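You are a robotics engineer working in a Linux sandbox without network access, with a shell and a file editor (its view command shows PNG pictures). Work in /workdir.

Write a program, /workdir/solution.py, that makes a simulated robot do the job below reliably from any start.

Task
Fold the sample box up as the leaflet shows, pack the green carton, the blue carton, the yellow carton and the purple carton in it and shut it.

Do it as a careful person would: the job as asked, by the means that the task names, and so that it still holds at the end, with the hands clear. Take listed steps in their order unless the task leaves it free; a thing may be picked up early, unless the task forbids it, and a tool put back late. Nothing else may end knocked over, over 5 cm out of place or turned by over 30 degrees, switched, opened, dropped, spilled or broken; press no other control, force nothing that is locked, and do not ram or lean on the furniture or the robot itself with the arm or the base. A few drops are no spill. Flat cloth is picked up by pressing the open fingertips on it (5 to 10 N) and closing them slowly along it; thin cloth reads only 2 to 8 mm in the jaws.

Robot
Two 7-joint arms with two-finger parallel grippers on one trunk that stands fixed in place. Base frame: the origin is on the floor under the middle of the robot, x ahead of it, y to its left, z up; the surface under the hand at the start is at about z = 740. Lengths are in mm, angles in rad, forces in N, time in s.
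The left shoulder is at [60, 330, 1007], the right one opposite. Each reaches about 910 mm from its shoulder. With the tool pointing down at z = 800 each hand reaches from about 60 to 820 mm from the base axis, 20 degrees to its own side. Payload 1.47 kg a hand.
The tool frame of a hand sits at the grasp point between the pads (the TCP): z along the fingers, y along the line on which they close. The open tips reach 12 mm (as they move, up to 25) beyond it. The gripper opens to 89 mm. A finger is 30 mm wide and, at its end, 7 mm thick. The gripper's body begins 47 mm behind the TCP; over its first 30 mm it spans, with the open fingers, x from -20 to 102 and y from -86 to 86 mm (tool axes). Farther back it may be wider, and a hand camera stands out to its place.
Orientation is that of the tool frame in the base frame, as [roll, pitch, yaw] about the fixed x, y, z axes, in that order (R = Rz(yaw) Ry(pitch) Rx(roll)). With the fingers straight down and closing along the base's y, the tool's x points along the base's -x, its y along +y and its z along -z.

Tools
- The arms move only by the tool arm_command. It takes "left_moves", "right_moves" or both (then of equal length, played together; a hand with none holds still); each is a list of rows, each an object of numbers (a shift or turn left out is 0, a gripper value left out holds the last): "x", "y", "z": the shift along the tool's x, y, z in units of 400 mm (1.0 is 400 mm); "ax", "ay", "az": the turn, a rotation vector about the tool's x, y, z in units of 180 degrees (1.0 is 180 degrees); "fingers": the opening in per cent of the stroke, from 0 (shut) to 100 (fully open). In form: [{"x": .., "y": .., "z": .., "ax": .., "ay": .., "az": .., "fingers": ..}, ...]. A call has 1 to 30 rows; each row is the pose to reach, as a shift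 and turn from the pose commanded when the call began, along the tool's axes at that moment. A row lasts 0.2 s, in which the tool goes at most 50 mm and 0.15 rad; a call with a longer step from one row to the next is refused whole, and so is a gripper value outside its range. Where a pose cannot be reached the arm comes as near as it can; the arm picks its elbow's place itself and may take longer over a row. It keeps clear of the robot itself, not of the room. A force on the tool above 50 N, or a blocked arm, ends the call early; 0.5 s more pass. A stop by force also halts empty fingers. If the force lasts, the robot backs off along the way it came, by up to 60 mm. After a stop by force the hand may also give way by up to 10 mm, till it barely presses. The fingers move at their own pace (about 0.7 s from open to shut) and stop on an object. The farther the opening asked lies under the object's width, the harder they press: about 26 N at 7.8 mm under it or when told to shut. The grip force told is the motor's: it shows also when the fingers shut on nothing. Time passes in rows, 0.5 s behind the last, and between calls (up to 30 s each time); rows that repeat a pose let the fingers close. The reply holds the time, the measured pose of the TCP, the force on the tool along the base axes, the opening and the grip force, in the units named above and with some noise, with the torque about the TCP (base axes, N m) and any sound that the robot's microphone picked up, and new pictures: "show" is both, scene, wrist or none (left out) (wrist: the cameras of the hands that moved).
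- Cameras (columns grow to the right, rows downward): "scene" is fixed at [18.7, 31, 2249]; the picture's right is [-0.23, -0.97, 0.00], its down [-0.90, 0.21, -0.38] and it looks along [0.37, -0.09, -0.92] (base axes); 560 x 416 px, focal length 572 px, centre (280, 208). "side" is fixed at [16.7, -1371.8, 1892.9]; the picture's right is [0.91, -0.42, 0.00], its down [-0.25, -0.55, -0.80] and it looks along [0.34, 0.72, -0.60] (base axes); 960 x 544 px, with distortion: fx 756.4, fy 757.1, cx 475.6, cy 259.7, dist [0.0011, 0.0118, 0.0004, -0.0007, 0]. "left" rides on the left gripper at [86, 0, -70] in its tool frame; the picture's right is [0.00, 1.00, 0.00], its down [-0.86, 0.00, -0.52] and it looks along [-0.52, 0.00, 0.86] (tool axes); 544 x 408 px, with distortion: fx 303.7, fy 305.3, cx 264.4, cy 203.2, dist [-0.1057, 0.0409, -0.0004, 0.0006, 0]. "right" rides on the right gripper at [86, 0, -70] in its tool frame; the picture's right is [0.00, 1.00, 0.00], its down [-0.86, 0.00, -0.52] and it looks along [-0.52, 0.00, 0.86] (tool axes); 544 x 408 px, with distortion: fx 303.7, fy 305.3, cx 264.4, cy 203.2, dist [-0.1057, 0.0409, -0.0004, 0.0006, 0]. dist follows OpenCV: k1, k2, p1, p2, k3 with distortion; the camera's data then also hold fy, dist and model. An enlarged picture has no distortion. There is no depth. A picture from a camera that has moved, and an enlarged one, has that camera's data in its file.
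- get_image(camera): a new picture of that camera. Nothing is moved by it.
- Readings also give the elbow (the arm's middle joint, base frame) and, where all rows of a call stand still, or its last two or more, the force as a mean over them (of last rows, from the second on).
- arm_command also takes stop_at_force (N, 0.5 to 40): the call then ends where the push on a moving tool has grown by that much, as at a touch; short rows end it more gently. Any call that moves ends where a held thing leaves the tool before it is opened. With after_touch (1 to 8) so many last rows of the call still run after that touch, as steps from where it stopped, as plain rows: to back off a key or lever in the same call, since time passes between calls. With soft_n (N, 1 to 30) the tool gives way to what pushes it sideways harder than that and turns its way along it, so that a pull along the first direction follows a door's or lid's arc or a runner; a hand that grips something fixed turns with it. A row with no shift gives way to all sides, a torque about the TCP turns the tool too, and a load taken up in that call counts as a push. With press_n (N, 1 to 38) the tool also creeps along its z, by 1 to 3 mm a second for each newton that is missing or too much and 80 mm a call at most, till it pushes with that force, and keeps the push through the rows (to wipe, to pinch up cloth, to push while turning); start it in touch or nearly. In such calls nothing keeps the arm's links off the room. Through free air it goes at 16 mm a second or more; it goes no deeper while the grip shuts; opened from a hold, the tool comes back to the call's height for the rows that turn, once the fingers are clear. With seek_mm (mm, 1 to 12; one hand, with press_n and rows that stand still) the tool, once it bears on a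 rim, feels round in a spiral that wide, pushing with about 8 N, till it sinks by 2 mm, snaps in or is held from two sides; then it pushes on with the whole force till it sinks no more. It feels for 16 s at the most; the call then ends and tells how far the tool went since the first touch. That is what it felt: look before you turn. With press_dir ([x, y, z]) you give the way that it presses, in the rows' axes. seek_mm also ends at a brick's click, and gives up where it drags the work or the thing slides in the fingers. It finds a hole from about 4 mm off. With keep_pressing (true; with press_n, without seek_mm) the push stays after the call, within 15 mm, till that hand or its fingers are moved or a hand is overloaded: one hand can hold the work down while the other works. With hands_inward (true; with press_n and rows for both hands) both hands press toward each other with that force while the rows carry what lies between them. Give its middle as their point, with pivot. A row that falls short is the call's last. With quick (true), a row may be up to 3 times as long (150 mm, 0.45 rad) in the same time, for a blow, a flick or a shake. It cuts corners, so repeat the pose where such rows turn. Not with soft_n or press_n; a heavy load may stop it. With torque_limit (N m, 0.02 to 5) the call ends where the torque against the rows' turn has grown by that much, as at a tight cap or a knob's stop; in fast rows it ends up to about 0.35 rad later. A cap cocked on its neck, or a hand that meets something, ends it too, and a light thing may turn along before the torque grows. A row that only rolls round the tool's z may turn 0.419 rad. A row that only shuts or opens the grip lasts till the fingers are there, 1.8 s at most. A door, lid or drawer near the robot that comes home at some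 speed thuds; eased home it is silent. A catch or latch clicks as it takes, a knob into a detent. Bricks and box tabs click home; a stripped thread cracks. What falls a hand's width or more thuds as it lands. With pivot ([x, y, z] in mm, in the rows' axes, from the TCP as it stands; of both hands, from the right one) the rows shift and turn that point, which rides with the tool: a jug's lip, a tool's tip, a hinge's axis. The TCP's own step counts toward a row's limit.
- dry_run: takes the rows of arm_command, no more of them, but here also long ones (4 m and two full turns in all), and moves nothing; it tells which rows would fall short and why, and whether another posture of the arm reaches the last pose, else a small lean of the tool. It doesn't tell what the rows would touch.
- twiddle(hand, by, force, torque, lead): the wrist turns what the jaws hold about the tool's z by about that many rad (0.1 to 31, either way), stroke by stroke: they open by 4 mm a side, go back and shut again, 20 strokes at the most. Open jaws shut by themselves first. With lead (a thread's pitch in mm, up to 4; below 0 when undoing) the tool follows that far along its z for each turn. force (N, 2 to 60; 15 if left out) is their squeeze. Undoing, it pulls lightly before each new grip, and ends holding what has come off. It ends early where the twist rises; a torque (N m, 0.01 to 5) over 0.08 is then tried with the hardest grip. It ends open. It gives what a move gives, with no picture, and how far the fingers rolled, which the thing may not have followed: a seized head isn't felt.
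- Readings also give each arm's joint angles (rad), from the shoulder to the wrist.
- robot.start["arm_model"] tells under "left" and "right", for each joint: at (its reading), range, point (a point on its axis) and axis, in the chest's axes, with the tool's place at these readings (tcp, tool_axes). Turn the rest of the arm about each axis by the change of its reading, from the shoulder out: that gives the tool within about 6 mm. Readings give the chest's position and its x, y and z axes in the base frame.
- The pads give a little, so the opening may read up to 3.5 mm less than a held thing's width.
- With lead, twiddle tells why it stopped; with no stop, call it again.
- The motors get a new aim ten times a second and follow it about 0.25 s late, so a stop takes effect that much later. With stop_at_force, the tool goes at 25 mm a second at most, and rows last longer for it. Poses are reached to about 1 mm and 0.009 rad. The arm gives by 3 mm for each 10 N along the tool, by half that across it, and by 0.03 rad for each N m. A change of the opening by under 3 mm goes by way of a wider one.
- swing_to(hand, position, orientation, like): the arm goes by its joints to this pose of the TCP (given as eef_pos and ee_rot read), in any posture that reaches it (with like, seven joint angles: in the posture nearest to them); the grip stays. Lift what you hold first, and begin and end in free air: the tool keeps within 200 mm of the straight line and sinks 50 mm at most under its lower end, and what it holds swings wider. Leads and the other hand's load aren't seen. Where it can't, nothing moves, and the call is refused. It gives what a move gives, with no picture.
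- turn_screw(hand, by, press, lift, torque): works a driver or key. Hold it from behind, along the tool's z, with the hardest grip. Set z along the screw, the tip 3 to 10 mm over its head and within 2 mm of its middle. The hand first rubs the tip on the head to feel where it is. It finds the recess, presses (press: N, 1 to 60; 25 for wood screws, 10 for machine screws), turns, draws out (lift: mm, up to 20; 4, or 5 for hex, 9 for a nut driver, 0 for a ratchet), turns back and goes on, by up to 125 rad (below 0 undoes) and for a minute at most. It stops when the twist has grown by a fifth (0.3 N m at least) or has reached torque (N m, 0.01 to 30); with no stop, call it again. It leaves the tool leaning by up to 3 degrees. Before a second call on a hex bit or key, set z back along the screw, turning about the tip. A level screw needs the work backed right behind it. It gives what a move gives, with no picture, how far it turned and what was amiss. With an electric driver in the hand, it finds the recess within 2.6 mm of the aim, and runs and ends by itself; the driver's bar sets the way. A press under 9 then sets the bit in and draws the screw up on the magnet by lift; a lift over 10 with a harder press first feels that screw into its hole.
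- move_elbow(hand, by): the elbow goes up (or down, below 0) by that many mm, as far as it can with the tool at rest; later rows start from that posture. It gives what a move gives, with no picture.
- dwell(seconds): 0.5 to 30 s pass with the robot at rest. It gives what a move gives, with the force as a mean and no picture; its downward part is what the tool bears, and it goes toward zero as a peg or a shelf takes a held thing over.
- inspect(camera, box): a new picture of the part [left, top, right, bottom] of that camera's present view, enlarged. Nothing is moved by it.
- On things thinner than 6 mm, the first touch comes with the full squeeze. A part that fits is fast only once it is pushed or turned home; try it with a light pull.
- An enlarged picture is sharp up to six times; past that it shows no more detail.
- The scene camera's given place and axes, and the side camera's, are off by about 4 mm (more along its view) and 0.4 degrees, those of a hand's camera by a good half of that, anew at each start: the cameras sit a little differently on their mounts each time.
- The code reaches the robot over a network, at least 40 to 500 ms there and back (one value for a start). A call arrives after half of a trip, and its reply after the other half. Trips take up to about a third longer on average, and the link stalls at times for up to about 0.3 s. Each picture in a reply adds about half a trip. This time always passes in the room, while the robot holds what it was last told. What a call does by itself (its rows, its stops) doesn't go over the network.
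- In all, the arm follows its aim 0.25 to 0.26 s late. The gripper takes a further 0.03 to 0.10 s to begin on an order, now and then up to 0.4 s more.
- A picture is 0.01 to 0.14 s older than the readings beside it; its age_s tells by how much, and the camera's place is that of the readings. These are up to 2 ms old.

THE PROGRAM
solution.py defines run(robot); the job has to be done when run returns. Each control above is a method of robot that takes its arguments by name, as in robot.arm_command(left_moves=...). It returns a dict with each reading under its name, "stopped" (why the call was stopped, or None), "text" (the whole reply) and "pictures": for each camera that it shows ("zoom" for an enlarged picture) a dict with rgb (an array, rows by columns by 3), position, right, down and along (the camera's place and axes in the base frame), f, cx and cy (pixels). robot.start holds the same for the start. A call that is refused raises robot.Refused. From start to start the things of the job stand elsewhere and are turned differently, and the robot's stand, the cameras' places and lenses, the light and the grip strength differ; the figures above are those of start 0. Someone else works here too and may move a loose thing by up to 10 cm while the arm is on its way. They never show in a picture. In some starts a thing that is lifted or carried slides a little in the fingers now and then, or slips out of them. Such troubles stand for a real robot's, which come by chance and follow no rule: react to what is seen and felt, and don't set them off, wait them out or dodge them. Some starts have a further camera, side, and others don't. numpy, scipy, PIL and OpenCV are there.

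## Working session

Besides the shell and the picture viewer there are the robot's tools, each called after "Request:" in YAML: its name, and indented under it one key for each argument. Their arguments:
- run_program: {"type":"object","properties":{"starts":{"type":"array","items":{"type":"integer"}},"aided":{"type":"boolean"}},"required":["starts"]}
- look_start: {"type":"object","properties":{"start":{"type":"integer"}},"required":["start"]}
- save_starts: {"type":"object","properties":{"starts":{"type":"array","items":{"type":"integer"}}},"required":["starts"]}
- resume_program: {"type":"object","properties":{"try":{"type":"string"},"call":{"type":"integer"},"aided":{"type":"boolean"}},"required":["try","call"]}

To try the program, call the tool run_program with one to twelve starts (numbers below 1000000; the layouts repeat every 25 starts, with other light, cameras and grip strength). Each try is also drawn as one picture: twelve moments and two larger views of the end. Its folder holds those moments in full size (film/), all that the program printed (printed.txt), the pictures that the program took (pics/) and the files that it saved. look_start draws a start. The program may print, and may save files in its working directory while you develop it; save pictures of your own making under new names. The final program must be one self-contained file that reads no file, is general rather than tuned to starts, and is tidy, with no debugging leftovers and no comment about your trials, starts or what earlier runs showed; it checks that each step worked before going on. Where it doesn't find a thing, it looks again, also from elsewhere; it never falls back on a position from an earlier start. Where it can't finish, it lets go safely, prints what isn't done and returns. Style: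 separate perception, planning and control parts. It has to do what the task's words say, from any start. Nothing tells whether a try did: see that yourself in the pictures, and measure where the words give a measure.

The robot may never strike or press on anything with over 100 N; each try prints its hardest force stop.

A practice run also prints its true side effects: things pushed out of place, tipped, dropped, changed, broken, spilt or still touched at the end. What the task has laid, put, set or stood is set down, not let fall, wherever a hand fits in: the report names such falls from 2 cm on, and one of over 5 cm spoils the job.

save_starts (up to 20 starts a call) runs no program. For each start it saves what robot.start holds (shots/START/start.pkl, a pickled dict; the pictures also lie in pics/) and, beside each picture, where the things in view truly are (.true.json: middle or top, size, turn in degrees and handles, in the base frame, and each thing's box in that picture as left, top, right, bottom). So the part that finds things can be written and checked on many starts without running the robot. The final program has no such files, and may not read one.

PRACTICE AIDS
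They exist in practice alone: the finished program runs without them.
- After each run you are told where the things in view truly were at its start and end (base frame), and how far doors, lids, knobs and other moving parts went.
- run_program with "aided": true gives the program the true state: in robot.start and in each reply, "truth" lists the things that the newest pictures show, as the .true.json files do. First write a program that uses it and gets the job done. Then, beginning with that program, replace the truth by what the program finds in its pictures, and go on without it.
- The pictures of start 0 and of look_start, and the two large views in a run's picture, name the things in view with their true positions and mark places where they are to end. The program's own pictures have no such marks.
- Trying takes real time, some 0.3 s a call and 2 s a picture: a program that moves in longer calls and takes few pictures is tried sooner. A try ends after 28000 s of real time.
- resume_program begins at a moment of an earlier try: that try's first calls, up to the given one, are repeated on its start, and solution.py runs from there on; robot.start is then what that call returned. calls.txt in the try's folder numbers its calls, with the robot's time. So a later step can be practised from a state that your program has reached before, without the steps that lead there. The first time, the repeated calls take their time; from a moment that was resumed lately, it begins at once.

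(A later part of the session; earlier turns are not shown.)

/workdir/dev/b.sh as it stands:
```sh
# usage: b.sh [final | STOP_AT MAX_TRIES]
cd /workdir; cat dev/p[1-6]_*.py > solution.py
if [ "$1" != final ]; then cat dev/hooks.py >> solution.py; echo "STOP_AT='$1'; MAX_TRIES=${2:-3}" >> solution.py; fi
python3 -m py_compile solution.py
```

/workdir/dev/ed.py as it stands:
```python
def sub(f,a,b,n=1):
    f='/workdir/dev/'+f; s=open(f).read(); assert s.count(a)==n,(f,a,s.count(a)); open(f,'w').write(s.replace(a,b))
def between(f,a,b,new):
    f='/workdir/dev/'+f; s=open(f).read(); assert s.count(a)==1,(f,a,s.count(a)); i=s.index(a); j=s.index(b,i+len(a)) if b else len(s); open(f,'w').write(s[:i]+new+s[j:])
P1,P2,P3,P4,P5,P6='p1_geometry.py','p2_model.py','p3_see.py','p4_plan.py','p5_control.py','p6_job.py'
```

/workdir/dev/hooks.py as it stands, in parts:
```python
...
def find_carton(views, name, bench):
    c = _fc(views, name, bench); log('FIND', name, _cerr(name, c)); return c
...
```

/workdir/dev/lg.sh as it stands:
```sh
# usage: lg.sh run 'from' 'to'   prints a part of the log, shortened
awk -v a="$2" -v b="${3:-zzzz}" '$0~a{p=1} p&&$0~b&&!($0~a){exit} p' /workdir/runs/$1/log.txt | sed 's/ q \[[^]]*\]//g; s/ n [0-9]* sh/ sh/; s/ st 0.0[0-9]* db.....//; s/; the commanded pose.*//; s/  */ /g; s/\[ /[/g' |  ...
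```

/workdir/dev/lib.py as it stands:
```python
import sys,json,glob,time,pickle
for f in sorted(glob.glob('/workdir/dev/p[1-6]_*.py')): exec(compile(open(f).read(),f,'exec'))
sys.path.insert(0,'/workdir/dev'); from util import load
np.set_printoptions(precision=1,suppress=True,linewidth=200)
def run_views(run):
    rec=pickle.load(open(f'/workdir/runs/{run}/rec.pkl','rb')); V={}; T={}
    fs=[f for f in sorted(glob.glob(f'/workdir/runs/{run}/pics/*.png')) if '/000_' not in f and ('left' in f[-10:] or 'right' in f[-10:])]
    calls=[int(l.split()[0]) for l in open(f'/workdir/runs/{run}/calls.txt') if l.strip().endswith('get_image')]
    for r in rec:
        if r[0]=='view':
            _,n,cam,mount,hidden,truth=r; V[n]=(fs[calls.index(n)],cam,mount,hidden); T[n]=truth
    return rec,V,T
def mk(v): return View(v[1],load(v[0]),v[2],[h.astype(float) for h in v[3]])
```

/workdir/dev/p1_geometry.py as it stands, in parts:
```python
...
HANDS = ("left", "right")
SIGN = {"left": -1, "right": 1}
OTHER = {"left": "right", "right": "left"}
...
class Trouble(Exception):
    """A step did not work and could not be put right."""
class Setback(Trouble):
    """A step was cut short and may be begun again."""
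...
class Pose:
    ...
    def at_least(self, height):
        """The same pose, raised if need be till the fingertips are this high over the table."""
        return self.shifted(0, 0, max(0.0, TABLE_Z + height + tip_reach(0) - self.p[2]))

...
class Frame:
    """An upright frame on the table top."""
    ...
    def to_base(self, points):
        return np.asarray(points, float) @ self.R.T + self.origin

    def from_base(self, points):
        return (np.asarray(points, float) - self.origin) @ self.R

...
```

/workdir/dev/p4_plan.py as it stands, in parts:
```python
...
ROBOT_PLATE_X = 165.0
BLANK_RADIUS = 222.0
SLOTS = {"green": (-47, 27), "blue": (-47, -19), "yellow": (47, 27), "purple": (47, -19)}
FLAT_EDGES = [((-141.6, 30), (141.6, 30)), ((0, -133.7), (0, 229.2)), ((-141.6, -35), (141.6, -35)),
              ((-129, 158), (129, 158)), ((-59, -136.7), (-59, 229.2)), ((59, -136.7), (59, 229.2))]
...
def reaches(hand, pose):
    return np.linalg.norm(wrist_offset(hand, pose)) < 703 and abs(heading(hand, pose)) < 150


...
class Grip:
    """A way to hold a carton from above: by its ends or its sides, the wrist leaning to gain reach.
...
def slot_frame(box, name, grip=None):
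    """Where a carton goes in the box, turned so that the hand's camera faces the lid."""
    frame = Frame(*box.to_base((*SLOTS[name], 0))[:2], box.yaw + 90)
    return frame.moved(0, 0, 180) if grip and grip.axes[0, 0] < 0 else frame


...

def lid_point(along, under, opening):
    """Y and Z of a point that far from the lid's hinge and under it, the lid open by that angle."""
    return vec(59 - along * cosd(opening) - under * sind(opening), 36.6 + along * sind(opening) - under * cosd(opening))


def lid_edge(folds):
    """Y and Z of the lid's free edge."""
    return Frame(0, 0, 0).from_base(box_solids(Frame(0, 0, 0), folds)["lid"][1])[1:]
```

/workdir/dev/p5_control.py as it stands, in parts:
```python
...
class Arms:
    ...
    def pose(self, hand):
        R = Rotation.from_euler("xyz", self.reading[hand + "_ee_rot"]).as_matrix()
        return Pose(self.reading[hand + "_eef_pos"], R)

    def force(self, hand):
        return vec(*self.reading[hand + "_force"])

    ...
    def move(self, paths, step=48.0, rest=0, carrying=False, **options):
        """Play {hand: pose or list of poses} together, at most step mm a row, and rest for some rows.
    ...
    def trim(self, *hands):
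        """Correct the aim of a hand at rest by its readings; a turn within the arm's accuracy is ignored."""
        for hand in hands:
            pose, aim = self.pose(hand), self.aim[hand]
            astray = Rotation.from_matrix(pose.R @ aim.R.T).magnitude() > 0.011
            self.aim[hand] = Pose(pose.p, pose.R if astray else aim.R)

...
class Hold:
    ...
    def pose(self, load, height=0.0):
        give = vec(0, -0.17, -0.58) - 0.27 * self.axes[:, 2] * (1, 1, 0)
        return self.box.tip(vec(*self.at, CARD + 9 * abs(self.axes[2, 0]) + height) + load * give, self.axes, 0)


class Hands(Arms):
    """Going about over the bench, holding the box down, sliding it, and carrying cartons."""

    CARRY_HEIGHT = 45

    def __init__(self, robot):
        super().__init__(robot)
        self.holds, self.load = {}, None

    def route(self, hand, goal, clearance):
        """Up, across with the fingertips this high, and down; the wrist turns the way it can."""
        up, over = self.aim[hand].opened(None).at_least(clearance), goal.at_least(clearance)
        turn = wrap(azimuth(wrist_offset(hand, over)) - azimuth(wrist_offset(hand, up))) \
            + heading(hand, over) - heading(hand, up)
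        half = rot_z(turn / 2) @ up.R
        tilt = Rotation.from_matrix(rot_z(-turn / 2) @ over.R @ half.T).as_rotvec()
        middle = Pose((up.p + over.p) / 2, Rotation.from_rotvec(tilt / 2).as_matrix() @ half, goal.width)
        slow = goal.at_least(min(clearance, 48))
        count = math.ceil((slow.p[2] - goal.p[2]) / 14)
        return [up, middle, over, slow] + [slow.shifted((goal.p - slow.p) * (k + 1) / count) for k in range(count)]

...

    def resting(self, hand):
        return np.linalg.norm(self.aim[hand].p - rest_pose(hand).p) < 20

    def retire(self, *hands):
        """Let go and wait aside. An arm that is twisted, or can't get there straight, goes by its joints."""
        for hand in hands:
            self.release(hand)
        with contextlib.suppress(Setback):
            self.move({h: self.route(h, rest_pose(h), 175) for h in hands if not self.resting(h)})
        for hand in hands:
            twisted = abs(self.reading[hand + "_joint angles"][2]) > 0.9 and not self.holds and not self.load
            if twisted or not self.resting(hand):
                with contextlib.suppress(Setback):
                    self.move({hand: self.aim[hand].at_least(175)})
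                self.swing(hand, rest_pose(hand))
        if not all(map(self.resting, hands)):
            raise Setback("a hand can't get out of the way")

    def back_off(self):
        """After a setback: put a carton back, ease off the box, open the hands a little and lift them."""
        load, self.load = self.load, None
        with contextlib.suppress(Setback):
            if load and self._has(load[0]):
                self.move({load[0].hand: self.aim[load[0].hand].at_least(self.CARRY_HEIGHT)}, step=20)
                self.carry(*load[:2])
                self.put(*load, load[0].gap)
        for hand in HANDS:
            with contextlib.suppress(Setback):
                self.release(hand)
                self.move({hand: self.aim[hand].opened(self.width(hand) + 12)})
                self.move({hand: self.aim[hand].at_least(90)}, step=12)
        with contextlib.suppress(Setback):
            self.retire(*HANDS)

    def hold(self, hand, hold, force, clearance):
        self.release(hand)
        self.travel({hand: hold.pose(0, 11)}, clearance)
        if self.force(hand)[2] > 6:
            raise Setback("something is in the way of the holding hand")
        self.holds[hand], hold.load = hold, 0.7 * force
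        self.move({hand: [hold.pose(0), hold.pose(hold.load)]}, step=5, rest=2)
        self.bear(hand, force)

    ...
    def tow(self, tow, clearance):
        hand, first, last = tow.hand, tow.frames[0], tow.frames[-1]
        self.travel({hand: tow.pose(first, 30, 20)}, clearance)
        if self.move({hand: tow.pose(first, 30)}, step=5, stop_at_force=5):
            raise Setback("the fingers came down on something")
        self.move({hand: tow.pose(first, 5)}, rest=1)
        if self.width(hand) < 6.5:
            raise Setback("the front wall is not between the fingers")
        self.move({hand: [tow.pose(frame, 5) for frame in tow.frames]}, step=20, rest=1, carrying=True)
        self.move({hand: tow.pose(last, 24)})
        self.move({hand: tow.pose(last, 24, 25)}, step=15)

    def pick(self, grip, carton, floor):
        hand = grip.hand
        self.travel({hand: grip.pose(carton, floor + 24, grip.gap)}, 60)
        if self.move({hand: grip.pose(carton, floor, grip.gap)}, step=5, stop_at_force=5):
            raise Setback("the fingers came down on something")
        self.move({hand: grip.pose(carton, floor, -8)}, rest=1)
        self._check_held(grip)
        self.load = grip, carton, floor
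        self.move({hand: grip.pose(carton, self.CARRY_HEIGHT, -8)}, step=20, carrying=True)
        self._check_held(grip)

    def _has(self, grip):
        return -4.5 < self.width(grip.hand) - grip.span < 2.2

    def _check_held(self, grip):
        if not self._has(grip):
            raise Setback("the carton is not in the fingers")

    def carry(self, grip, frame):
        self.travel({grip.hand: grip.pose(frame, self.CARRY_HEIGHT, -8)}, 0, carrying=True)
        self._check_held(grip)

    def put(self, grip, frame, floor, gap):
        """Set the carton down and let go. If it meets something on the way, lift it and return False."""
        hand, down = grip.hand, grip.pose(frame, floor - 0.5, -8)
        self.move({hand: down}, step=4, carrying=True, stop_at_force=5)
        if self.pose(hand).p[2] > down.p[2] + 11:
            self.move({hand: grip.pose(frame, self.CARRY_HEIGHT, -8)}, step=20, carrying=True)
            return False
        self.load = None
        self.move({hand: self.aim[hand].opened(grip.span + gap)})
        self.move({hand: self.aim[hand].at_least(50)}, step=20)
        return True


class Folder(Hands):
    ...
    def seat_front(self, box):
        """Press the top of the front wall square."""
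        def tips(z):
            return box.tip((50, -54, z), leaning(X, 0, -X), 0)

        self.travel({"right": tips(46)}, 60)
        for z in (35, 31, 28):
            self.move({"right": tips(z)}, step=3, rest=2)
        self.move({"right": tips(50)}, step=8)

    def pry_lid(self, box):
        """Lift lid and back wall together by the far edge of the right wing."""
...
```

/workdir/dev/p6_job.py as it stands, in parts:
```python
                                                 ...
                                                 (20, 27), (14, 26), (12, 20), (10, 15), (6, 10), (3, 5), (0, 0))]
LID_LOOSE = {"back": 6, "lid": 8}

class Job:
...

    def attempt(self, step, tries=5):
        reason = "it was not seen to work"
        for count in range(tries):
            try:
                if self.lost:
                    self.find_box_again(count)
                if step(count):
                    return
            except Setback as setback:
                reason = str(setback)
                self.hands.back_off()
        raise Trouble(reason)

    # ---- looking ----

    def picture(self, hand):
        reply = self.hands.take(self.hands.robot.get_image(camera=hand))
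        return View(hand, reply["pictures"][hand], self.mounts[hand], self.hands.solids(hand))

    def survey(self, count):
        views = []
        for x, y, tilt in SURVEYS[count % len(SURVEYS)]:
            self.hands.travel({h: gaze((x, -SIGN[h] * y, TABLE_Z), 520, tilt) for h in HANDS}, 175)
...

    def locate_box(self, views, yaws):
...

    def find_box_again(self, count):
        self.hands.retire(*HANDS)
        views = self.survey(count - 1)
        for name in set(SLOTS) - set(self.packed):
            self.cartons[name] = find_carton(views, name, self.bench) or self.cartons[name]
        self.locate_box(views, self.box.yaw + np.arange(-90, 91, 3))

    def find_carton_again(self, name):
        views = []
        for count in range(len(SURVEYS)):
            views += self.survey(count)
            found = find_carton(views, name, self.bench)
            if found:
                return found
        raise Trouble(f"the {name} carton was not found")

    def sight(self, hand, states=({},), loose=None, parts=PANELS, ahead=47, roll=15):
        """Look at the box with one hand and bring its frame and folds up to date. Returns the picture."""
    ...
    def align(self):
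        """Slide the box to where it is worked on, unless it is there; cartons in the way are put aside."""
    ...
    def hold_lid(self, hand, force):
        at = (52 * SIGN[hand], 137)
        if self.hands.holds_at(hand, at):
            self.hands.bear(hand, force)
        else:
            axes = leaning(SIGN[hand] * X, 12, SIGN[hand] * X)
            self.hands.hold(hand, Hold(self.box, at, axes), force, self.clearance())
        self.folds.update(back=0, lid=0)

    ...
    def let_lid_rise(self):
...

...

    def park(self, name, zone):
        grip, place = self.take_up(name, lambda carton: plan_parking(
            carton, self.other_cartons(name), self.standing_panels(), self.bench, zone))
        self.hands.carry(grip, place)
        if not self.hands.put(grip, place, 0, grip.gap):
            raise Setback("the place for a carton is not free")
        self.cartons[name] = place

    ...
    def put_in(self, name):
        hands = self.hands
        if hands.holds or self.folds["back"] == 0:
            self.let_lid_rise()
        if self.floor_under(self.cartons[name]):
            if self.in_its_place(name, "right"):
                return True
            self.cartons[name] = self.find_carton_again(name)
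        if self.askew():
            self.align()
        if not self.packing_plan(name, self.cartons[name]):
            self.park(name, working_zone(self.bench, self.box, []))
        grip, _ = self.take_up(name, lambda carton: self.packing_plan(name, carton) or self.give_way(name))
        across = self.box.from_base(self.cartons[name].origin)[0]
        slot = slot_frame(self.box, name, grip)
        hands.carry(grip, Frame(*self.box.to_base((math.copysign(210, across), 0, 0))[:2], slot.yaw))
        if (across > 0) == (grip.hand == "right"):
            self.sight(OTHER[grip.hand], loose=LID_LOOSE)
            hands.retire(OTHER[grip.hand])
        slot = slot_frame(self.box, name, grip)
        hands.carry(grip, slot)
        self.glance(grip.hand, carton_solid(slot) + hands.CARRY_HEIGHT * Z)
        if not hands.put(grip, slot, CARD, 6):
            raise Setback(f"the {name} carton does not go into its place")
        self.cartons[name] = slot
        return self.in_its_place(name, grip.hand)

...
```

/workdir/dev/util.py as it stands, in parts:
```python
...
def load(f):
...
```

```bash
cd /workdir && python3 - <<'EOF'
import pickle
for run in ('056_start44','056_start30','056_start13','056_start49','056_start34','056_start43'):
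    rec=pickle.load(open(f'runs/{run}/rec.pkl','rb')); last={}
    print(run)
    for r in rec:
        if r[0]=='view':
            for k,t in r[5].items():
                if 'carton' in k:
                    c=tuple(round(x) for x in t['centre'])+(round(t['yaw']),)
                    if k in last and max(abs(a-b) for a,b in zip(c,last[k][0]))>5: print('  ',k,last[k],'->',c,r[1])
                    last[k]=c,r[1]
EOF
grep -h "PICK\|park/put" runs/056_start44/log.txt | cut -c1-120
```

```text
056_start44
   yellow carton ((552, -177, 750, 107), 11) -> (541, -256, 750, 90) 22
   yellow carton ((541, -256, 750, 90), 100) -> (453, -218, 750, 84) 117
   yellow carton ((453, -218, 750, 84), 117) -> (442, -181, 750, 90) 129
056_start30
   blue carton ((490, 219, 750, -8), 11) -> (489, 239, 750, -90) 22
   purple carton ((719, -234, 750, 11), 22) -> (728, -240, 750, 1) 33
   green carton ((774, 256, 750, -131), 227) -> (495, 192, 794, 176) 234
   green carton ((495, 192, 794, 176), 234) -> (514, 25, 799, 176) 237
   green carton ((514, 25, 799, 176), 237) -> (510, 28, 753, 176) 242
   blue carton ((489, 239, 750, -90), 244) -> (494, 192, 796, 177) 251
   blue carton ((494, 192, 796, 177), 251) -> (465, 29, 795, 176) 254
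   blue carton ((465, 29, 795, 176), 254) -> (464, 33, 753, 176) 259
   yellow carton ((615, -331, 750, 86), 262) -> (470, -229, 796, -3) 269
   yellow carton ((470, -229, 796, -3), 269) -> (506, -72, 797, -3) 272
   yellow carton ((506, -72, 797, -3), 272) -> (505, -64, 753, -3) 277
   purple carton ((728, -240, 750, 1), 279) -> (467, -228, 798, -4) 286
   purple carton ((467, -228, 798, -4), 286) -> (456, -59, 793, -3) 289
   purple carton ((456, -59, 793, -3), 289) -> (462, -70, 753, -3) 294
056_start13
   yellow carton ((467, -247, 750, 56), 11) -> (469, -260, 750, 90) 21
   purple carton ((345, -44, 750, 29), 21) -> (350, -261, 750, 90) 32
   green carton ((495, 354, 750, 74), 234) -> (405, 190, 796, -2) 241
   green carton ((405, 190, 796, -2), 241) -> (428, 25, 795, -2) 244
   green carton ((428, 25, 795, -2), 244) -> (432, 26, 753, -2) 249
   blue carton ((394, 305, 750, -140), 251) -> (405, 189, 796, 179) 258
   blue carton ((405, 189, 796, 179), 258) -> (383, 27, 797, 179) 261
   blue carton ((383, 27, 797, 179), 261) -> (381, 27, 753, 179) 266
   yellow carton ((469, -260, 750, 90), 269) -> (394, -231, 796, -1) 276
   yellow carton ((394, -231, 796, -1), 276) -> (429, -70, 796, -1) 279
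   yellow carton ((429, -70, 796, -1), 279) -> (423, -66, 753, -1) 284
   purple carton ((350, -261, 750, 90), 286) -> (396, -230, 796, -1) 293
   purple carton ((396, -230, 796, -1), 293) -> (380, -67, 799, -1) 296
   purple carton ((380, -67, 799, -1), 296) -> (382, -68, 753, -1) 301
056_start49
   blue carton ((772, 156, 750, -33), 11) -> (750, 290, 750, -90) 22
   yellow carton ((475, -242, 750, 95), 22) -> (481, -258, 750, 90) 32
   green carton ((674, 197, 750, 159), 201) -> (487, 190, 795, 179) 208
   green carton ((487, 190, 795, 179), 208) -> (507, 27, 793, 179) 211
   green carton ((507, 27, 793, 179), 211) -> (509, 26, 753, 179) 216
   blue carton ((750, 290, 750, -90), 218) -> (652, 300, 750, -90) 228
   blue carton ((652, 300, 750, -90), 230) -> (488, 188, 796, 179) 237
   blue carton ((488, 188, 796, 179), 237) -> (467, 26, 796, 178) 240
   blue carton ((467, 26, 796, 178), 240) -> (467, 28, 753, 178) 245
   yellow carton ((481, -258, 750, 90), 248) -> (481, -232, 795, -1) 255
   yellow carton ((481, -232, 795, -1), 255) -> (511, -69, 794, -1) 258
   yellow carton ((511, -69, 794, -1), 258) -> (511, -69, 753, -1) 263
   purple carton ((620, -279, 750, 35), 265) -> (478, -230, 796, -1) 272
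   purple carton ((478, -230, 796, -1), 272) -> (462, -68, 795, -1) 275
   purple carton ((462, -68, 795, -1), 275) -> (465, -69, 753, -1) 280
056_start34
   blue carton ((299, 86, 750, 61), 11) -> (299, 232, 750, 90) 22
   yellow carton ((401, -208, 750, 83), 22) -> (392, -268, 750, 89) 32
   purple carton ((510, -222, 750, -107), 32) -> (511, -268, 750, -89) 42
   green carton ((462, 305, 750, -125), 219) -> (378, 189, 795, 177) 226
   green carton ((378, 189, 795, 177), 226) -> (402, 27, 794, 177) 229
   green carton ((402, 27, 794, 177), 229) -> (396, 25, 753, 177) 234
   blue carton ((299, 232, 750, 90), 236) -> (378, 188, 795, -3) 243
   blue carton ((378, 188, 795, -3), 243) -> (351, 27, 795, -3) 246
   blue carton ((351, 27, 795, -3), 246) -> (351, 28, 753, -3) 251
   yellow carton ((392, -268, 750, 89), 254) -> (361, -232, 795, -2) 261
   yellow carton ((361, -232, 795, -2), 261) -> (395, -70, 798, -2) 264
   yellow carton ((395, -70, 798, -2), 264) -> (393, -68, 753, -2) 269
   purple carton ((511, -268, 750, -89), 271) -> (354, -229, 795, 177) 278
   purple carton ((354, -229, 795, 177), 278) -> (346, -67, 796, 177) 281
   purple carton ((346, -67, 796, 177), 281) -> (346, -67, 753, 177) 286
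056_start43
   green carton ((435, 176, 750, -142), 11) -> (430, 232, 750, -90) 22
   yellow carton ((435, -269, 750, 127), 22) -> (420, -272, 750, 90) 33
   green carton ((430, 232, 750, -90), 234) -> (450, 192, 796, 176) 241
   green carton ((450, 192, 796, 176), 241) -> (468, 25, 795, 176) 244
   green carton ((468, 25, 795, 176), 244) -> (465, 28, 753, 176) 249
   blue carton ((686, 222, 750, -162), 251) -> (449, 190, 797, 177) 258
   blue carton ((449, 190, 797, 177), 258) -> (422, 29, 797, 177) 261
   blue carton ((422, 29, 797, 177), 261) -> (424, 31, 753, 177) 266
   yellow carton ((420, -272, 750, 90), 269) -> (424, -229, 795, -3) 276
   yellow carton ((424, -229, 795, -3), 276) -> (463, -66, 797, -3) 279
   yellow carton ((463, -66, 797, -3), 279) -> (458, -69, 753, -3) 284
   purple carton ((534, -332, 750, 180), 286) -> (426, -227, 795, 176) 293
   purple carton ((426, -227, 795, 176), 293) -> (416, -63, 796, 177) 296
   purple carton ((416, -63, 796, 177), 296) -> (417, -66, 753, 177) 301
  11    25 PICK yellow right 70.0 ('554 -178 106', array([ 2.4, -1.3, -0.6]), (750.0, 0))
  17    39   . park/put  R tip [ 44.1 351.    6.6] F [0.3 0.1 0. ] w 69.7 g 20 q [ 0.4  0.1 -1.4]
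  18    40   . park/put  R tip [ 44.1 351.   12.8] F [-0.6 -0.2  0.8] w 88.4 g 0 q [ 0.4  0.1 -1.4]
  19    41   . park/put  R tip [ 44.5 352.   59.9] F [ 0.1 -0.5  0.3] w 88.4 g 0 q [ 0.3  0.1 -1.4]
```

```bash
cd /workdir && cat > /tmp/e.py <<'EOF'
exec(open('/workdir/dev/ed.py').read())
# planning
sub(P4,'''def lid_point(along''','''def way_round(box, grip, start, goal):
    """The frames by which a carton gets from start to goal without meeting the raised lid."""
    def cost(way):
        total = 0
        for a, b in zip([start, *way], way):
            x, y, _ = box.from_base(np.linspace(a.origin, b.origin, 40)).T
            total += 1 + np.linalg.norm(b.origin - a.origin) * (1 + 50 * np.mean((np.abs(x) < 185) & (y > 70) & (y < 262)))
        return total

    corners = [Frame(*box.to_base((x, y, 0))[:2], start.yaw) for x in (-200, 200) for y in (30, 275)]
    corners = [corner for corner in corners if reaches(grip.hand, grip.pose(corner, CARRY_HEIGHT, 0))]
    return min(([*via, goal] for n in range(4) for via in itertools.permutations(corners, n)), key=cost)


def lid_point(along''')
sub(P4,'''BLANK_RADIUS = 222.0
''','''BLANK_RADIUS = 222.0
CARRY_HEIGHT = 45.0
''')
# control
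sub(P5,'''    CARRY_HEIGHT = 45

''','')
s=open('/workdir/dev/'+P5).read().replace('self.CARRY_HEIGHT','CARRY_HEIGHT'); open('/workdir/dev/'+P5,'w').write(s)
s=open('/workdir/dev/'+P6).read().replace('hands.CARRY_HEIGHT','CARRY_HEIGHT'); open('/workdir/dev/'+P6,'w').write(s)
between(P5,'''        slow = goal.at_least(min(clearance, 48))''','''    def resting(self''','''        return [up, middle, over, goal]

    def travel(self, goals, clearance=110, carrying=False):
        """Go to these poses; the last of the way down to the bench is felt for."""
        above = {h: goal.at_least(40) for h, goal in goals.items()}
        self.move({h: self.route(h, goal, clearance) for h, goal in above.items()}, rest=1, carrying=carrying)
        if any(np.linalg.norm(self.pose(h).p - goal.p) > 12 for h, goal in above.items()):
            raise Setback("a hand did not get where it was sent")
        self.trim(*goals)
        if any(above[h].p[2] > goal.p[2] for h, goal in goals.items()) and self.move(goals, step=5, stop_at_force=7):
            raise Setback("the fingers came down on something")

''')
sub(P5,'''        load, self.load = self.load, None
        with contextlib.suppress(Setback):
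            if load and self._has(load[0]):
                self.move({load[0].hand: self.aim[load[0].hand].at_least(CARRY_HEIGHT)}, step=20)
                self.carry(*load[:2])
                self.put(*load, load[0].gap)
''','''        with contextlib.suppress(Setback):
            if self.load and self._has(self.load[0]):
                grip, floor, trail = self.load
                self.move({grip.hand: self.aim[grip.hand].at_least(CARRY_HEIGHT)}, step=20)
                self.carry(grip, trail[::-1])
                self.put(grip, trail[0], floor, grip.gap)
        self.load = None
''')
sub(P5,'''        if self.force(hand)[2] > 6:
            raise Setback("something is in the way of the holding hand")
''','')
sub(P5,'''        self.travel({hand: tow.pose(first, 30, 20)}, clearance)
        if self.move({hand: tow.pose(first, 30)}, step=5, stop_at_force=5):
            raise Setback("the fingers came down on something")
''','''        self.travel({hand: tow.pose(first, 30)}, clearance)
''')
sub(P5,'''        self.travel({hand: grip.pose(carton, floor + 24, grip.gap)}, 60)
        if self.move({hand: grip.pose(carton, floor, grip.gap)}, step=5, stop_at_force=5):
            raise Setback("the fingers came down on something")
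''','''        self.travel({hand: grip.pose(carton, floor, grip.gap)}, 60)
''')
sub(P5,'self.load = grip, carton, floor','self.load = grip, floor, [carton]')
between(P5,'''    def carry(self, grip, frame):''','''    def put(self''','''    def carry(self, grip, frames):
        for frame in frames:
            self.travel({grip.hand: grip.pose(frame, CARRY_HEIGHT, -8)}, 0, carrying=True)
            self._check_held(grip)
            self.load[2].append(frame)

''')
sub(P5,'''            self.move({"right": tips(z)}, step=3, rest=2)
''','''            self.move({"right": tips(z)}, step=3, rest=2)
            if self.force("right")[2] > 23:
                break
''')
# job
between(P6,'''    def attempt(self''','''    # ---- looking''','''    def attempt(self, step, tries=5):
        reason, upset = "it was not seen to work", False
        for count in range(tries):
            try:
                if self.cartons and (upset or count > 1):
                    self.look_round(count)
                if step(count):
                    return
            except Setback as setback:
                reason, upset = str(setback), True
                self.hands.back_off()
        raise Trouble(reason)

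''')
between(P6,'''    def find_box_again(self''','''    def find_carton_again''','''    def look_round(self, count):
        """See where the loose cartons lie now, and the box if it is lost."""
        self.hands.retire(*HANDS)
        if self.folds.get("back") == 0:
            self.folds.update(LID_RESTING)
        views = self.survey(count - 1)
        for name in set(SLOTS) - set(self.packed):
            self.cartons[name] = find_carton(views, name, self.bench) or self.cartons[name]
        if self.lost:
            self.locate_box(views, self.box.yaw + np.arange(-90, 91, 3))

''')
sub(P6,'''LID_LOOSE =''','''LID_RESTING = {"back": 12, "lid": 20}
LID_LOOSE =''')
sub(P6,'''        at = (52 * SIGN[hand], 137)
''','''        at = (52 * SIGN[hand], 137)
        if not self.hands.holds:
            self.let_lid_rise()
            self.align()
''')
sub(P6,'''        self.hands.carry(grip, place)
''','''        self.carry(name, grip, place)
''')
sub(P6,'''    def park(self, name, zone):''','''    def carry(self, name, grip, goal):
        raised = lid_edge(self.folds)[1] > 15
        self.hands.carry(grip, way_round(self.box, grip, self.cartons[name], goal) if raised else [goal])

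    def park(self, name, zone):''')
sub(P6,'''        hands.carry(grip, Frame(*self.box''','''        self.carry(name, grip, Frame(*self.box''')
sub(P6,'''        hands.carry(grip, slot)''','''        hands.carry(grip, [slot])''')
EOF
python3 /tmp/e.py; cat > /tmp/t.py <<'EOF'
exec(open('/workdir/dev/lib.py').read())
for bx,c,h in ((403,(700,50,0),'left'),(403,(698,-110,180),'right'),(490,(750,290,0),'left'),(403,(560,230,0),'left'),(403,(690,20,0),'right'),(403,(620,-200,0),'right')):
    B=Frame(bx,-20,-90); C=Frame(*c); g=Grip(h,0); x=B.from_base(C.origin)[0]
    t=time.time(); w=way_round(B,g,C,Frame(*B.to_base((math.copysign(210,x),0,0))[:2],0)); print(B.from_base(C.origin)[:2],[B.from_base(f.origin)[:2] for f in w],round(time.time()-t,3))
EOF
python3 /tmp/t.py; grep -n "travel(" dev/p5_control.py dev/p6_job.py | cut -c1-150
```

```text
[-70. 297.] [array([-200.,  275.]), array([-210.,    0.])] 0.007
[ 90. 295.] [array([210.,  -0.])] 0.001
[-310.  260.] [array([-210.,    0.])] 0.001
[-250.  157.] [array([-210.,    0.])] 0.006
[-40. 287.] [array([200., 275.]), array([200.,  30.]), array([-210.,    0.])] 0.006
[180. 217.] [array([200., 275.]), array([210.,  -0.])] 0.006
dev/p5_control.py:191:    def travel(self, goals, clearance=110, carrying=False):
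dev/p5_control.py:238:        self.travel({hand: hold.pose(0, 11)}, clearance)
dev/p5_control.py:258:        self.travel({h: drag.pose(h, first, 12, 8) for h in HANDS}, clearance)
dev/p5_control.py:268:        self.travel({hand: tow.pose(first, 30)}, clearance)
dev/p5_control.py:278:        self.travel({hand: grip.pose(carton, floor, grip.gap)}, 60)
dev/p5_control.py:294:            self.travel({grip.hand: grip.pose(frame, CARRY_HEIGHT, -8)}, 0, carrying=True)
dev/p5_control.py:325:        self.travel({hand: pad(length + 9, 8)})
dev/p5_control.py:336:            self.travel({hand: pad(radius + 16, 40)})
dev/p5_control.py:350:        self.travel({hand: pad(148, 38)}, 60)
dev/p5_control.py:364:        self.travel({"right": pad(-143, 12)})
dev/p5_control.py:383:        self.travel({"right": pad(*way[0])})
dev/p5_control.py:403:        self.travel({"right": tips(46)}, 60)
dev/p5_control.py:421:        self.travel({"right": on_edge(0, -9, 8)})
dev/p5_control.py:439:        self.travel({"right": pad(*sweep[first], 85)}, 175)
dev/p5_control.py:502:        self.hands.travel({"right": self.behind(self.first).shifted(self.box.R @ Y * clear),
dev/p6_job.py:60:            self.hands.travel({h: gaze((x, -SIGN[h] * y, TABLE_Z), 520, tilt) for h in HANDS}, 175)
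dev/p6_job.py:98:            self.hands.travel({hand: pose}, self.clearance())
dev/p6_job.py:153:                self.hands.travel({hand: gaze(target, distance + 20 * count, tilt, s * roll, s * turn)})
dev/p6_job.py:313:            self.hands.travel({grip.hand: grip.pose(carton, 80, 18)}, self.clearance())
```

```bash
cd /workdir && cat > /tmp/e.py <<'EOF'
exec(open('/workdir/dev/ed.py').read())
sub(P4,'''    corners = [Frame(*box.to_base((x, y, 0))[:2], start.yaw) for x in (-200, 200) for y in (30, 275)]
    corners = [corner for corner in corners if reaches(grip.hand, grip.pose(corner, CARRY_HEIGHT, 0))]
''','''    corners = []
    for place in itertools.product((-200, 200), (30, 275), (0,)):
        frames = [Frame(*box.to_base(place)[:2], yaw) for yaw in (start.yaw, goal.yaw)]
        corners += [frame for frame in frames if reaches(grip.hand, grip.pose(frame, CARRY_HEIGHT, 0))][:1]
''')
between(P6,'''        across = self.box.from_base''','''        slot = slot_frame(self.box, name, grip)
        hands.carry''','''        beside = self.box.to_base((210 * SIGN[grip.hand], 0, 0))
        self.carry(name, grip, Frame(*beside[:2], slot_frame(self.box, name, grip).yaw))
        self.sight(OTHER[grip.hand], loose=LID_LOOSE)
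        hands.retire(OTHER[grip.hand])
''')
EOF
python3 /tmp/e.py; python3 /tmp/t.py; sed -n '/def put_in/,/def in_its/p' dev/p6_job.py; W=200 sh dev/lg.sh 056_start15 'STEP fold_back  0' 'STEP fold_flap' | cut -c1-170 | head -50; grep -h "swing_over" runs/056_start*/log.txt | sed 's/.*R tip//' | cut -c1-44 | paste - - - - | cut -c1-190
```

```text
[-70. 297.] [array([-200.,  275.]), array([-210.,    0.])] 0.008
[ 90. 295.] [array([200., 275.]), array([210.,  -0.])] 0.007
[-310.  260.] [array([-210.,    0.])] 0.001
[-250.  157.] [array([-210.,    0.])] 0.007
[-40. 287.] [array([200., 275.]), array([200.,  30.]), array([-210.,    0.])] 0.008
[180. 217.] [array([200., 275.]), array([210.,  -0.])] 0.007
    def put_in(self, name):
        hands = self.hands
        if hands.holds or self.folds["back"] == 0:
            self.let_lid_rise()
        if self.floor_under(self.cartons[name]):
            if self.in_its_place(name, "right"):
                return True
            self.cartons[name] = self.find_carton_again(name)
        if self.askew():
            self.align()
        if not self.packing_plan(name, self.cartons[name]):
            self.park(name, working_zone(self.bench, self.box, []))
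        grip, _ = self.take_up(name, lambda carton: self.packing_plan(name, carton) or self.give_way(name))
        beside = self.box.to_base((210 * SIGN[grip.hand], 0, 0))
        self.carry(name, grip, Frame(*beside[:2], slot_frame(self.box, name, grip).yaw))
        self.sight(OTHER[grip.hand], loose=LID_LOOSE)
        hands.retire(OTHER[grip.hand])
        slot = slot_frame(self.box, name, grip)
        hands.carry(grip, [slot])
        self.glance(grip.hand, carton_solid(slot) + CARRY_HEIGHT * Z)
        if not hands.put(grip, slot, CARD, 6):
            raise Setback(f"the {name} carton does not go into its place")
        self.cartons[name] = slot
        return self.in_its_place(name, grip.hand)

    def in_its_place(self, name, hand):
 128 297 STEP fold_back 0
 129 299 . hold_floor/retire (l F [-1.9 -0.3 33.5]) R tip [308.1 -9.3 189.6] F [-0.2 0.9 0.3] w 88.6 g 0
 130 301 . hold/release L tip [-34.8 16.2 13.9] F [0.4 -0.5 -0.5] w 0.1 g 23
 131 305 . hold/travel L tip [-30.7 -21.7 15.9] F [1.1 0.4 -0.1] w 0.1 g 23
 132 308 . hold_floor/hold L tip [-29.6 -21.9 5.5] F [-2.7 -2.7 22.5] w 0.1 g 22
 133 309 . hold/bear L tip [-29.5 -21.9 5.3] F [-4.3 -5.4 32.1] w 0.1 g 21
 134 312 . sight/travel (l F [-4.7 -6. 31.1]) R tip [64.1 -3.6 244.5] F [-0.4 -0.7 -0.2] w 88.6 g 0
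 135 312 SEE ok at 490 -21 -89.3 moved [-1.2 0.1 0. ] err [0.4 -0.5 -0.3] sh 0.96 wt=92/88 iw=86/91 bw=0/0 lid=-0/?
 136 317 . pry_lid/travel (l F [-4.5 -5.5 31.6]) R tip [121.9 179.4 10.8] F [0.3 -0.2 0.4] w 49.6 g 0
 137 319 . pry_lid/push_edge (l F [-4.1 -6.8 32.6]) R tip [122.6 161.1 3.4] F [3.8 9.8 -0.5] w 51.8 g 5
 138 323 . fold_back/pry_lid (l F [-3.9 -5.8 31.2]) R tip [120.8 48.6 116. ] F [-0.3 -0.7 0.1] w 49.9 g 0
 139 325 . fold_back/pry_lid (l F [-3.1 -5.7 30. ]) R tip [193. 138.1 86.5] F [-0.1 0.1 -0.6] w 49.9 g 0
 140 329 . sight/travel (l F [-3.9 -5.3 30.5]) R tip [64.9 0.9 242.8] F [-0.4 0.2 0.6] w 89.0 g 0
 141 329 SEE ok at 490 -22 -90.5 moved [-0.9 -1.4 -1.3] err [0.2 -0.2 -0.2] sh 0.97 wt=92/88 iw=86/91 bw=2/1 lid=0/?
 141 329 NOT DONE fold_back 
 141 329 STEP fold_back 1
 142 335 . pry_lid/travel (l F [-1.9 -4.7 31.2]) R tip [119.7 174.7 10.7] F [0.5 0.4 0.1] w 49.5 g 0
 143 337 . pry_lid/push_edge (l F [-2.6 -7.3 32.1]) R tip [123.1 161.3 4.3] F [3.2 9.3 0.1] w 51.6 g 5
 144 342 . fold_back/pry_lid (l F [-2.2 -5.8 31.3]) R tip [120.9 48.3 118.9] F [0.4 1.5 -0.6] w 50.2 g 1
 145 345 . fold_back/pry_lid (l F [-1. -6.1 30.7]) R tip [194.5 137.1 85.9] F [0.7 0.9 0.3] w 49.7 g 0
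 146 349 . sight/travel (l F [-2.4 -4.5 30.4]) R tip [65.3 -0.7 244.9] F [0.4 -0.3 0.5] w 88.9 g 0
 147 349 SEE ok at 489 -23 -91.6 moved [-0.6 -1.1 -1.1] err [0.1 -0.2 -0.3] sh 0.97 wt=92/88 iw=86/91 bw=34/34 lid=1/?
 148 353 . raise_back/travel (l F [-1.1 -4.7 30.9]) R tip [71. 181.7 72.5] F [0. -0.1 -0.5] w 84.8 g 0
 149 357 . fold_back/raise_back (l F [-1.3 -4. 30.5]) R tip [69.3 20.1 121.5] F [-0.2 2. 0.3] w 84.9 g 1
 150 359 . raise_back/pinch (l F [-0.4 -3.9 30.6]) R tip [69.5 62.5 122.6] F [0.1 0.5 0.2] w 2.9 g 25
 151 363 . fold_back/raise_back (l F [-0.9 -4.9 31.2]) R tip [70.4 41.1 124.3] F [0.2 2.4 -8.1] w 3.2 g 25
 152 365 . fold_back/raise_back (l F [-0.5 -4.1 29.8]) R tip [70.5 41.5 124.7] F [-0.2 0.9 0. ] w 14.0 g 0
 153 366 . fold_back/raise_back (l F [-0.2 -4.5 29.9]) R tip [69.9 41. 135.1] F [-0.4 1.6 0.6] w 40.6 g 0
 154 368 . raise_back/pinch (l F [-0.1 -4.1 29.8]) R tip [70.5 61.8 131.5] F [3.3 -0.4 1.3] w 3.2 g 25
 155 371 . fold_back/raise_back (l F [-0.3 -3. 29.1]) R tip [68.8 203.5 9.8] F [0. 3.1 1.7] w 2.8 g 25
 156 372 . fold_back/raise_back (l F [-0.5 -3.4 30.5]) R tip [69.1 203.4 9.1] F [0.1 4.2 0.4] w 15.0 g 2
 157 374 . hold/release L tip [-31.1 -21.4 15.5] F [-0.2 -0.1 0.6] w 0.1 g 23
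 158 377 . hold/travel L tip [-52.7 136.3 15.8] F [-0.8 0.8 -0.9] w 0.1 g 23
 159 379 . hold_lid/hold L tip [-51.1 137.6 5.8] F [-0.3 -1.5 9.8] w 0.1 g 22
 160 380 . hold/bear L tip [-51.1 137.6 5.5] F [-2. -5. 14.2] w 0.1 g 22
 161 382 . fold_back/crease_flap (l F [-1.6 -5.5 16. ]) R tip [35.8 183.5 22.7] F [2.1 3.3 0.2] w 45.8 g 2
 162 383 . fold_back/crease_flap (l F [-1.9 -5.8 14.5]) R tip [35.2 171.8 26.1] F [1. 5.2 2.4] w 46.1 g 3
 163 386 . fold_back/crease_flap (l F [-1.8 -4.6 14.7]) R tip [34.8 193. 69. ] F [0.2 0. -0.3] w 44.9 g 0
 [ 22.2 151.5  30.3] F [-0.9  3.2  1.8] w 81	 [ 21.9  29.  122.5] F [0.8 2.  0.3] w 80.0 	 [ 21.9 -43.3  99.3] F [-0.5  0.6  1.5] w 62	 [ 22.3 -59.3  71.8] F [ 0.1 -1.2  1.6] w 62
 [ 21.2 150.8  29.8] F [1.1 2.8 1.9] w 80.9 	 [ 22.2  27.6 122.7] F [0.7 1.1 0.6] w 79.9 	 [ 21.5 -44.4  99.9] F [ 0.5  0.2 -0.1] w 62	 [ 20.6 -60.8  73. ] F [ 0.2 -0.5  1.3] w 62
 [ 23.3 153.5  32.5] F [0.2 7.7 2.2] w 81.4 	 [ 22.9  28.8 122.5] F [-0.1  0.7  0.5] w 79	 [ 21.8 -45.  100.2] F [-2.3  1.8  0.9] w 62	 [ 22.  -61.1  72.9] F [-0.3  0.9  1. ] w 62
 [ 21.2 151.4  29.6] F [0.4 3.1 2. ] w 80.6 	 [ 21.3  27.  122.1] F [0.4 0.9 0.6] w 80.2 	 [ 21.5 -43.6  98.9] F [0.4 0.  1.7] w 62.3 	 [ 21.1 -60.7  71.3] F [0.3 0.5 1.4] w 62.3 
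 [ 22.1 150.7  28.9] F [-0.3  2.5  1.4] w 80	 [ 21.9  27.3 122.5] F [0.1 1.2 0. ] w 79.9 	 [ 21.6 -44.5  99.6] F [0.2 0.2 0.7] w 62.4 	 [ 21.  -60.4  73.3] F [-0.1  0.8  0.8] w 62
 [ 21.2 150.1  28.4] F [1.  1.8 2.3] w 80.2 	 [ 18.4  27.9 122. ] F [ 0.7  0.2 -0.5] w 80	 [ 19.7 -43.4  98.7] F [-0.4  1.1  1.8] w 62	 [ 21.  -60.2  71.6] F [-0.3  1.5  2.5] w 62
 [ 21.5 150.3  30.8] F [0.9 3.3 0.7] w 80.3 	 [ 20.8  27.5 122.4] F [0.7 0.6 0. ] w 79.7 	 [ 22.4 -43.3 101.3] F [0.3 0.9 0.6] w 62.2 	 [ 22.4 -59.6  73.2] F [0.5 0.1 1. ] w 62.2 
 [ 21.8 151.1  28.9] F [0.3 2.3 2.9] w 81.1 	 [ 21.4  27.7 122.3] F [-1.   0.9  0.2] w 80	 [ 21.4 -43.4  99.9] F [-0.   0.3  1. ] w 62	 [ 21.2 -59.7  73. ] F [ 0.2 -1.   1.8] w 62
 [ 23.3 151.2  30.1] F [0.8 2.2 1.1] w 80.3 	 [ 23.5  27.  122.4] F [0.7 0.9 0.1] w 79.9 	 [ 23.1 -44.8  99.8] F [-0.5  1.4  0.5] w 62	 [ 22.9 -60.8  73. ] F [-0.4  0.3  0.7] w 62
```

```bash
cd /workdir && sh dev/b.sh '' 5
```

```text
(no output)
```

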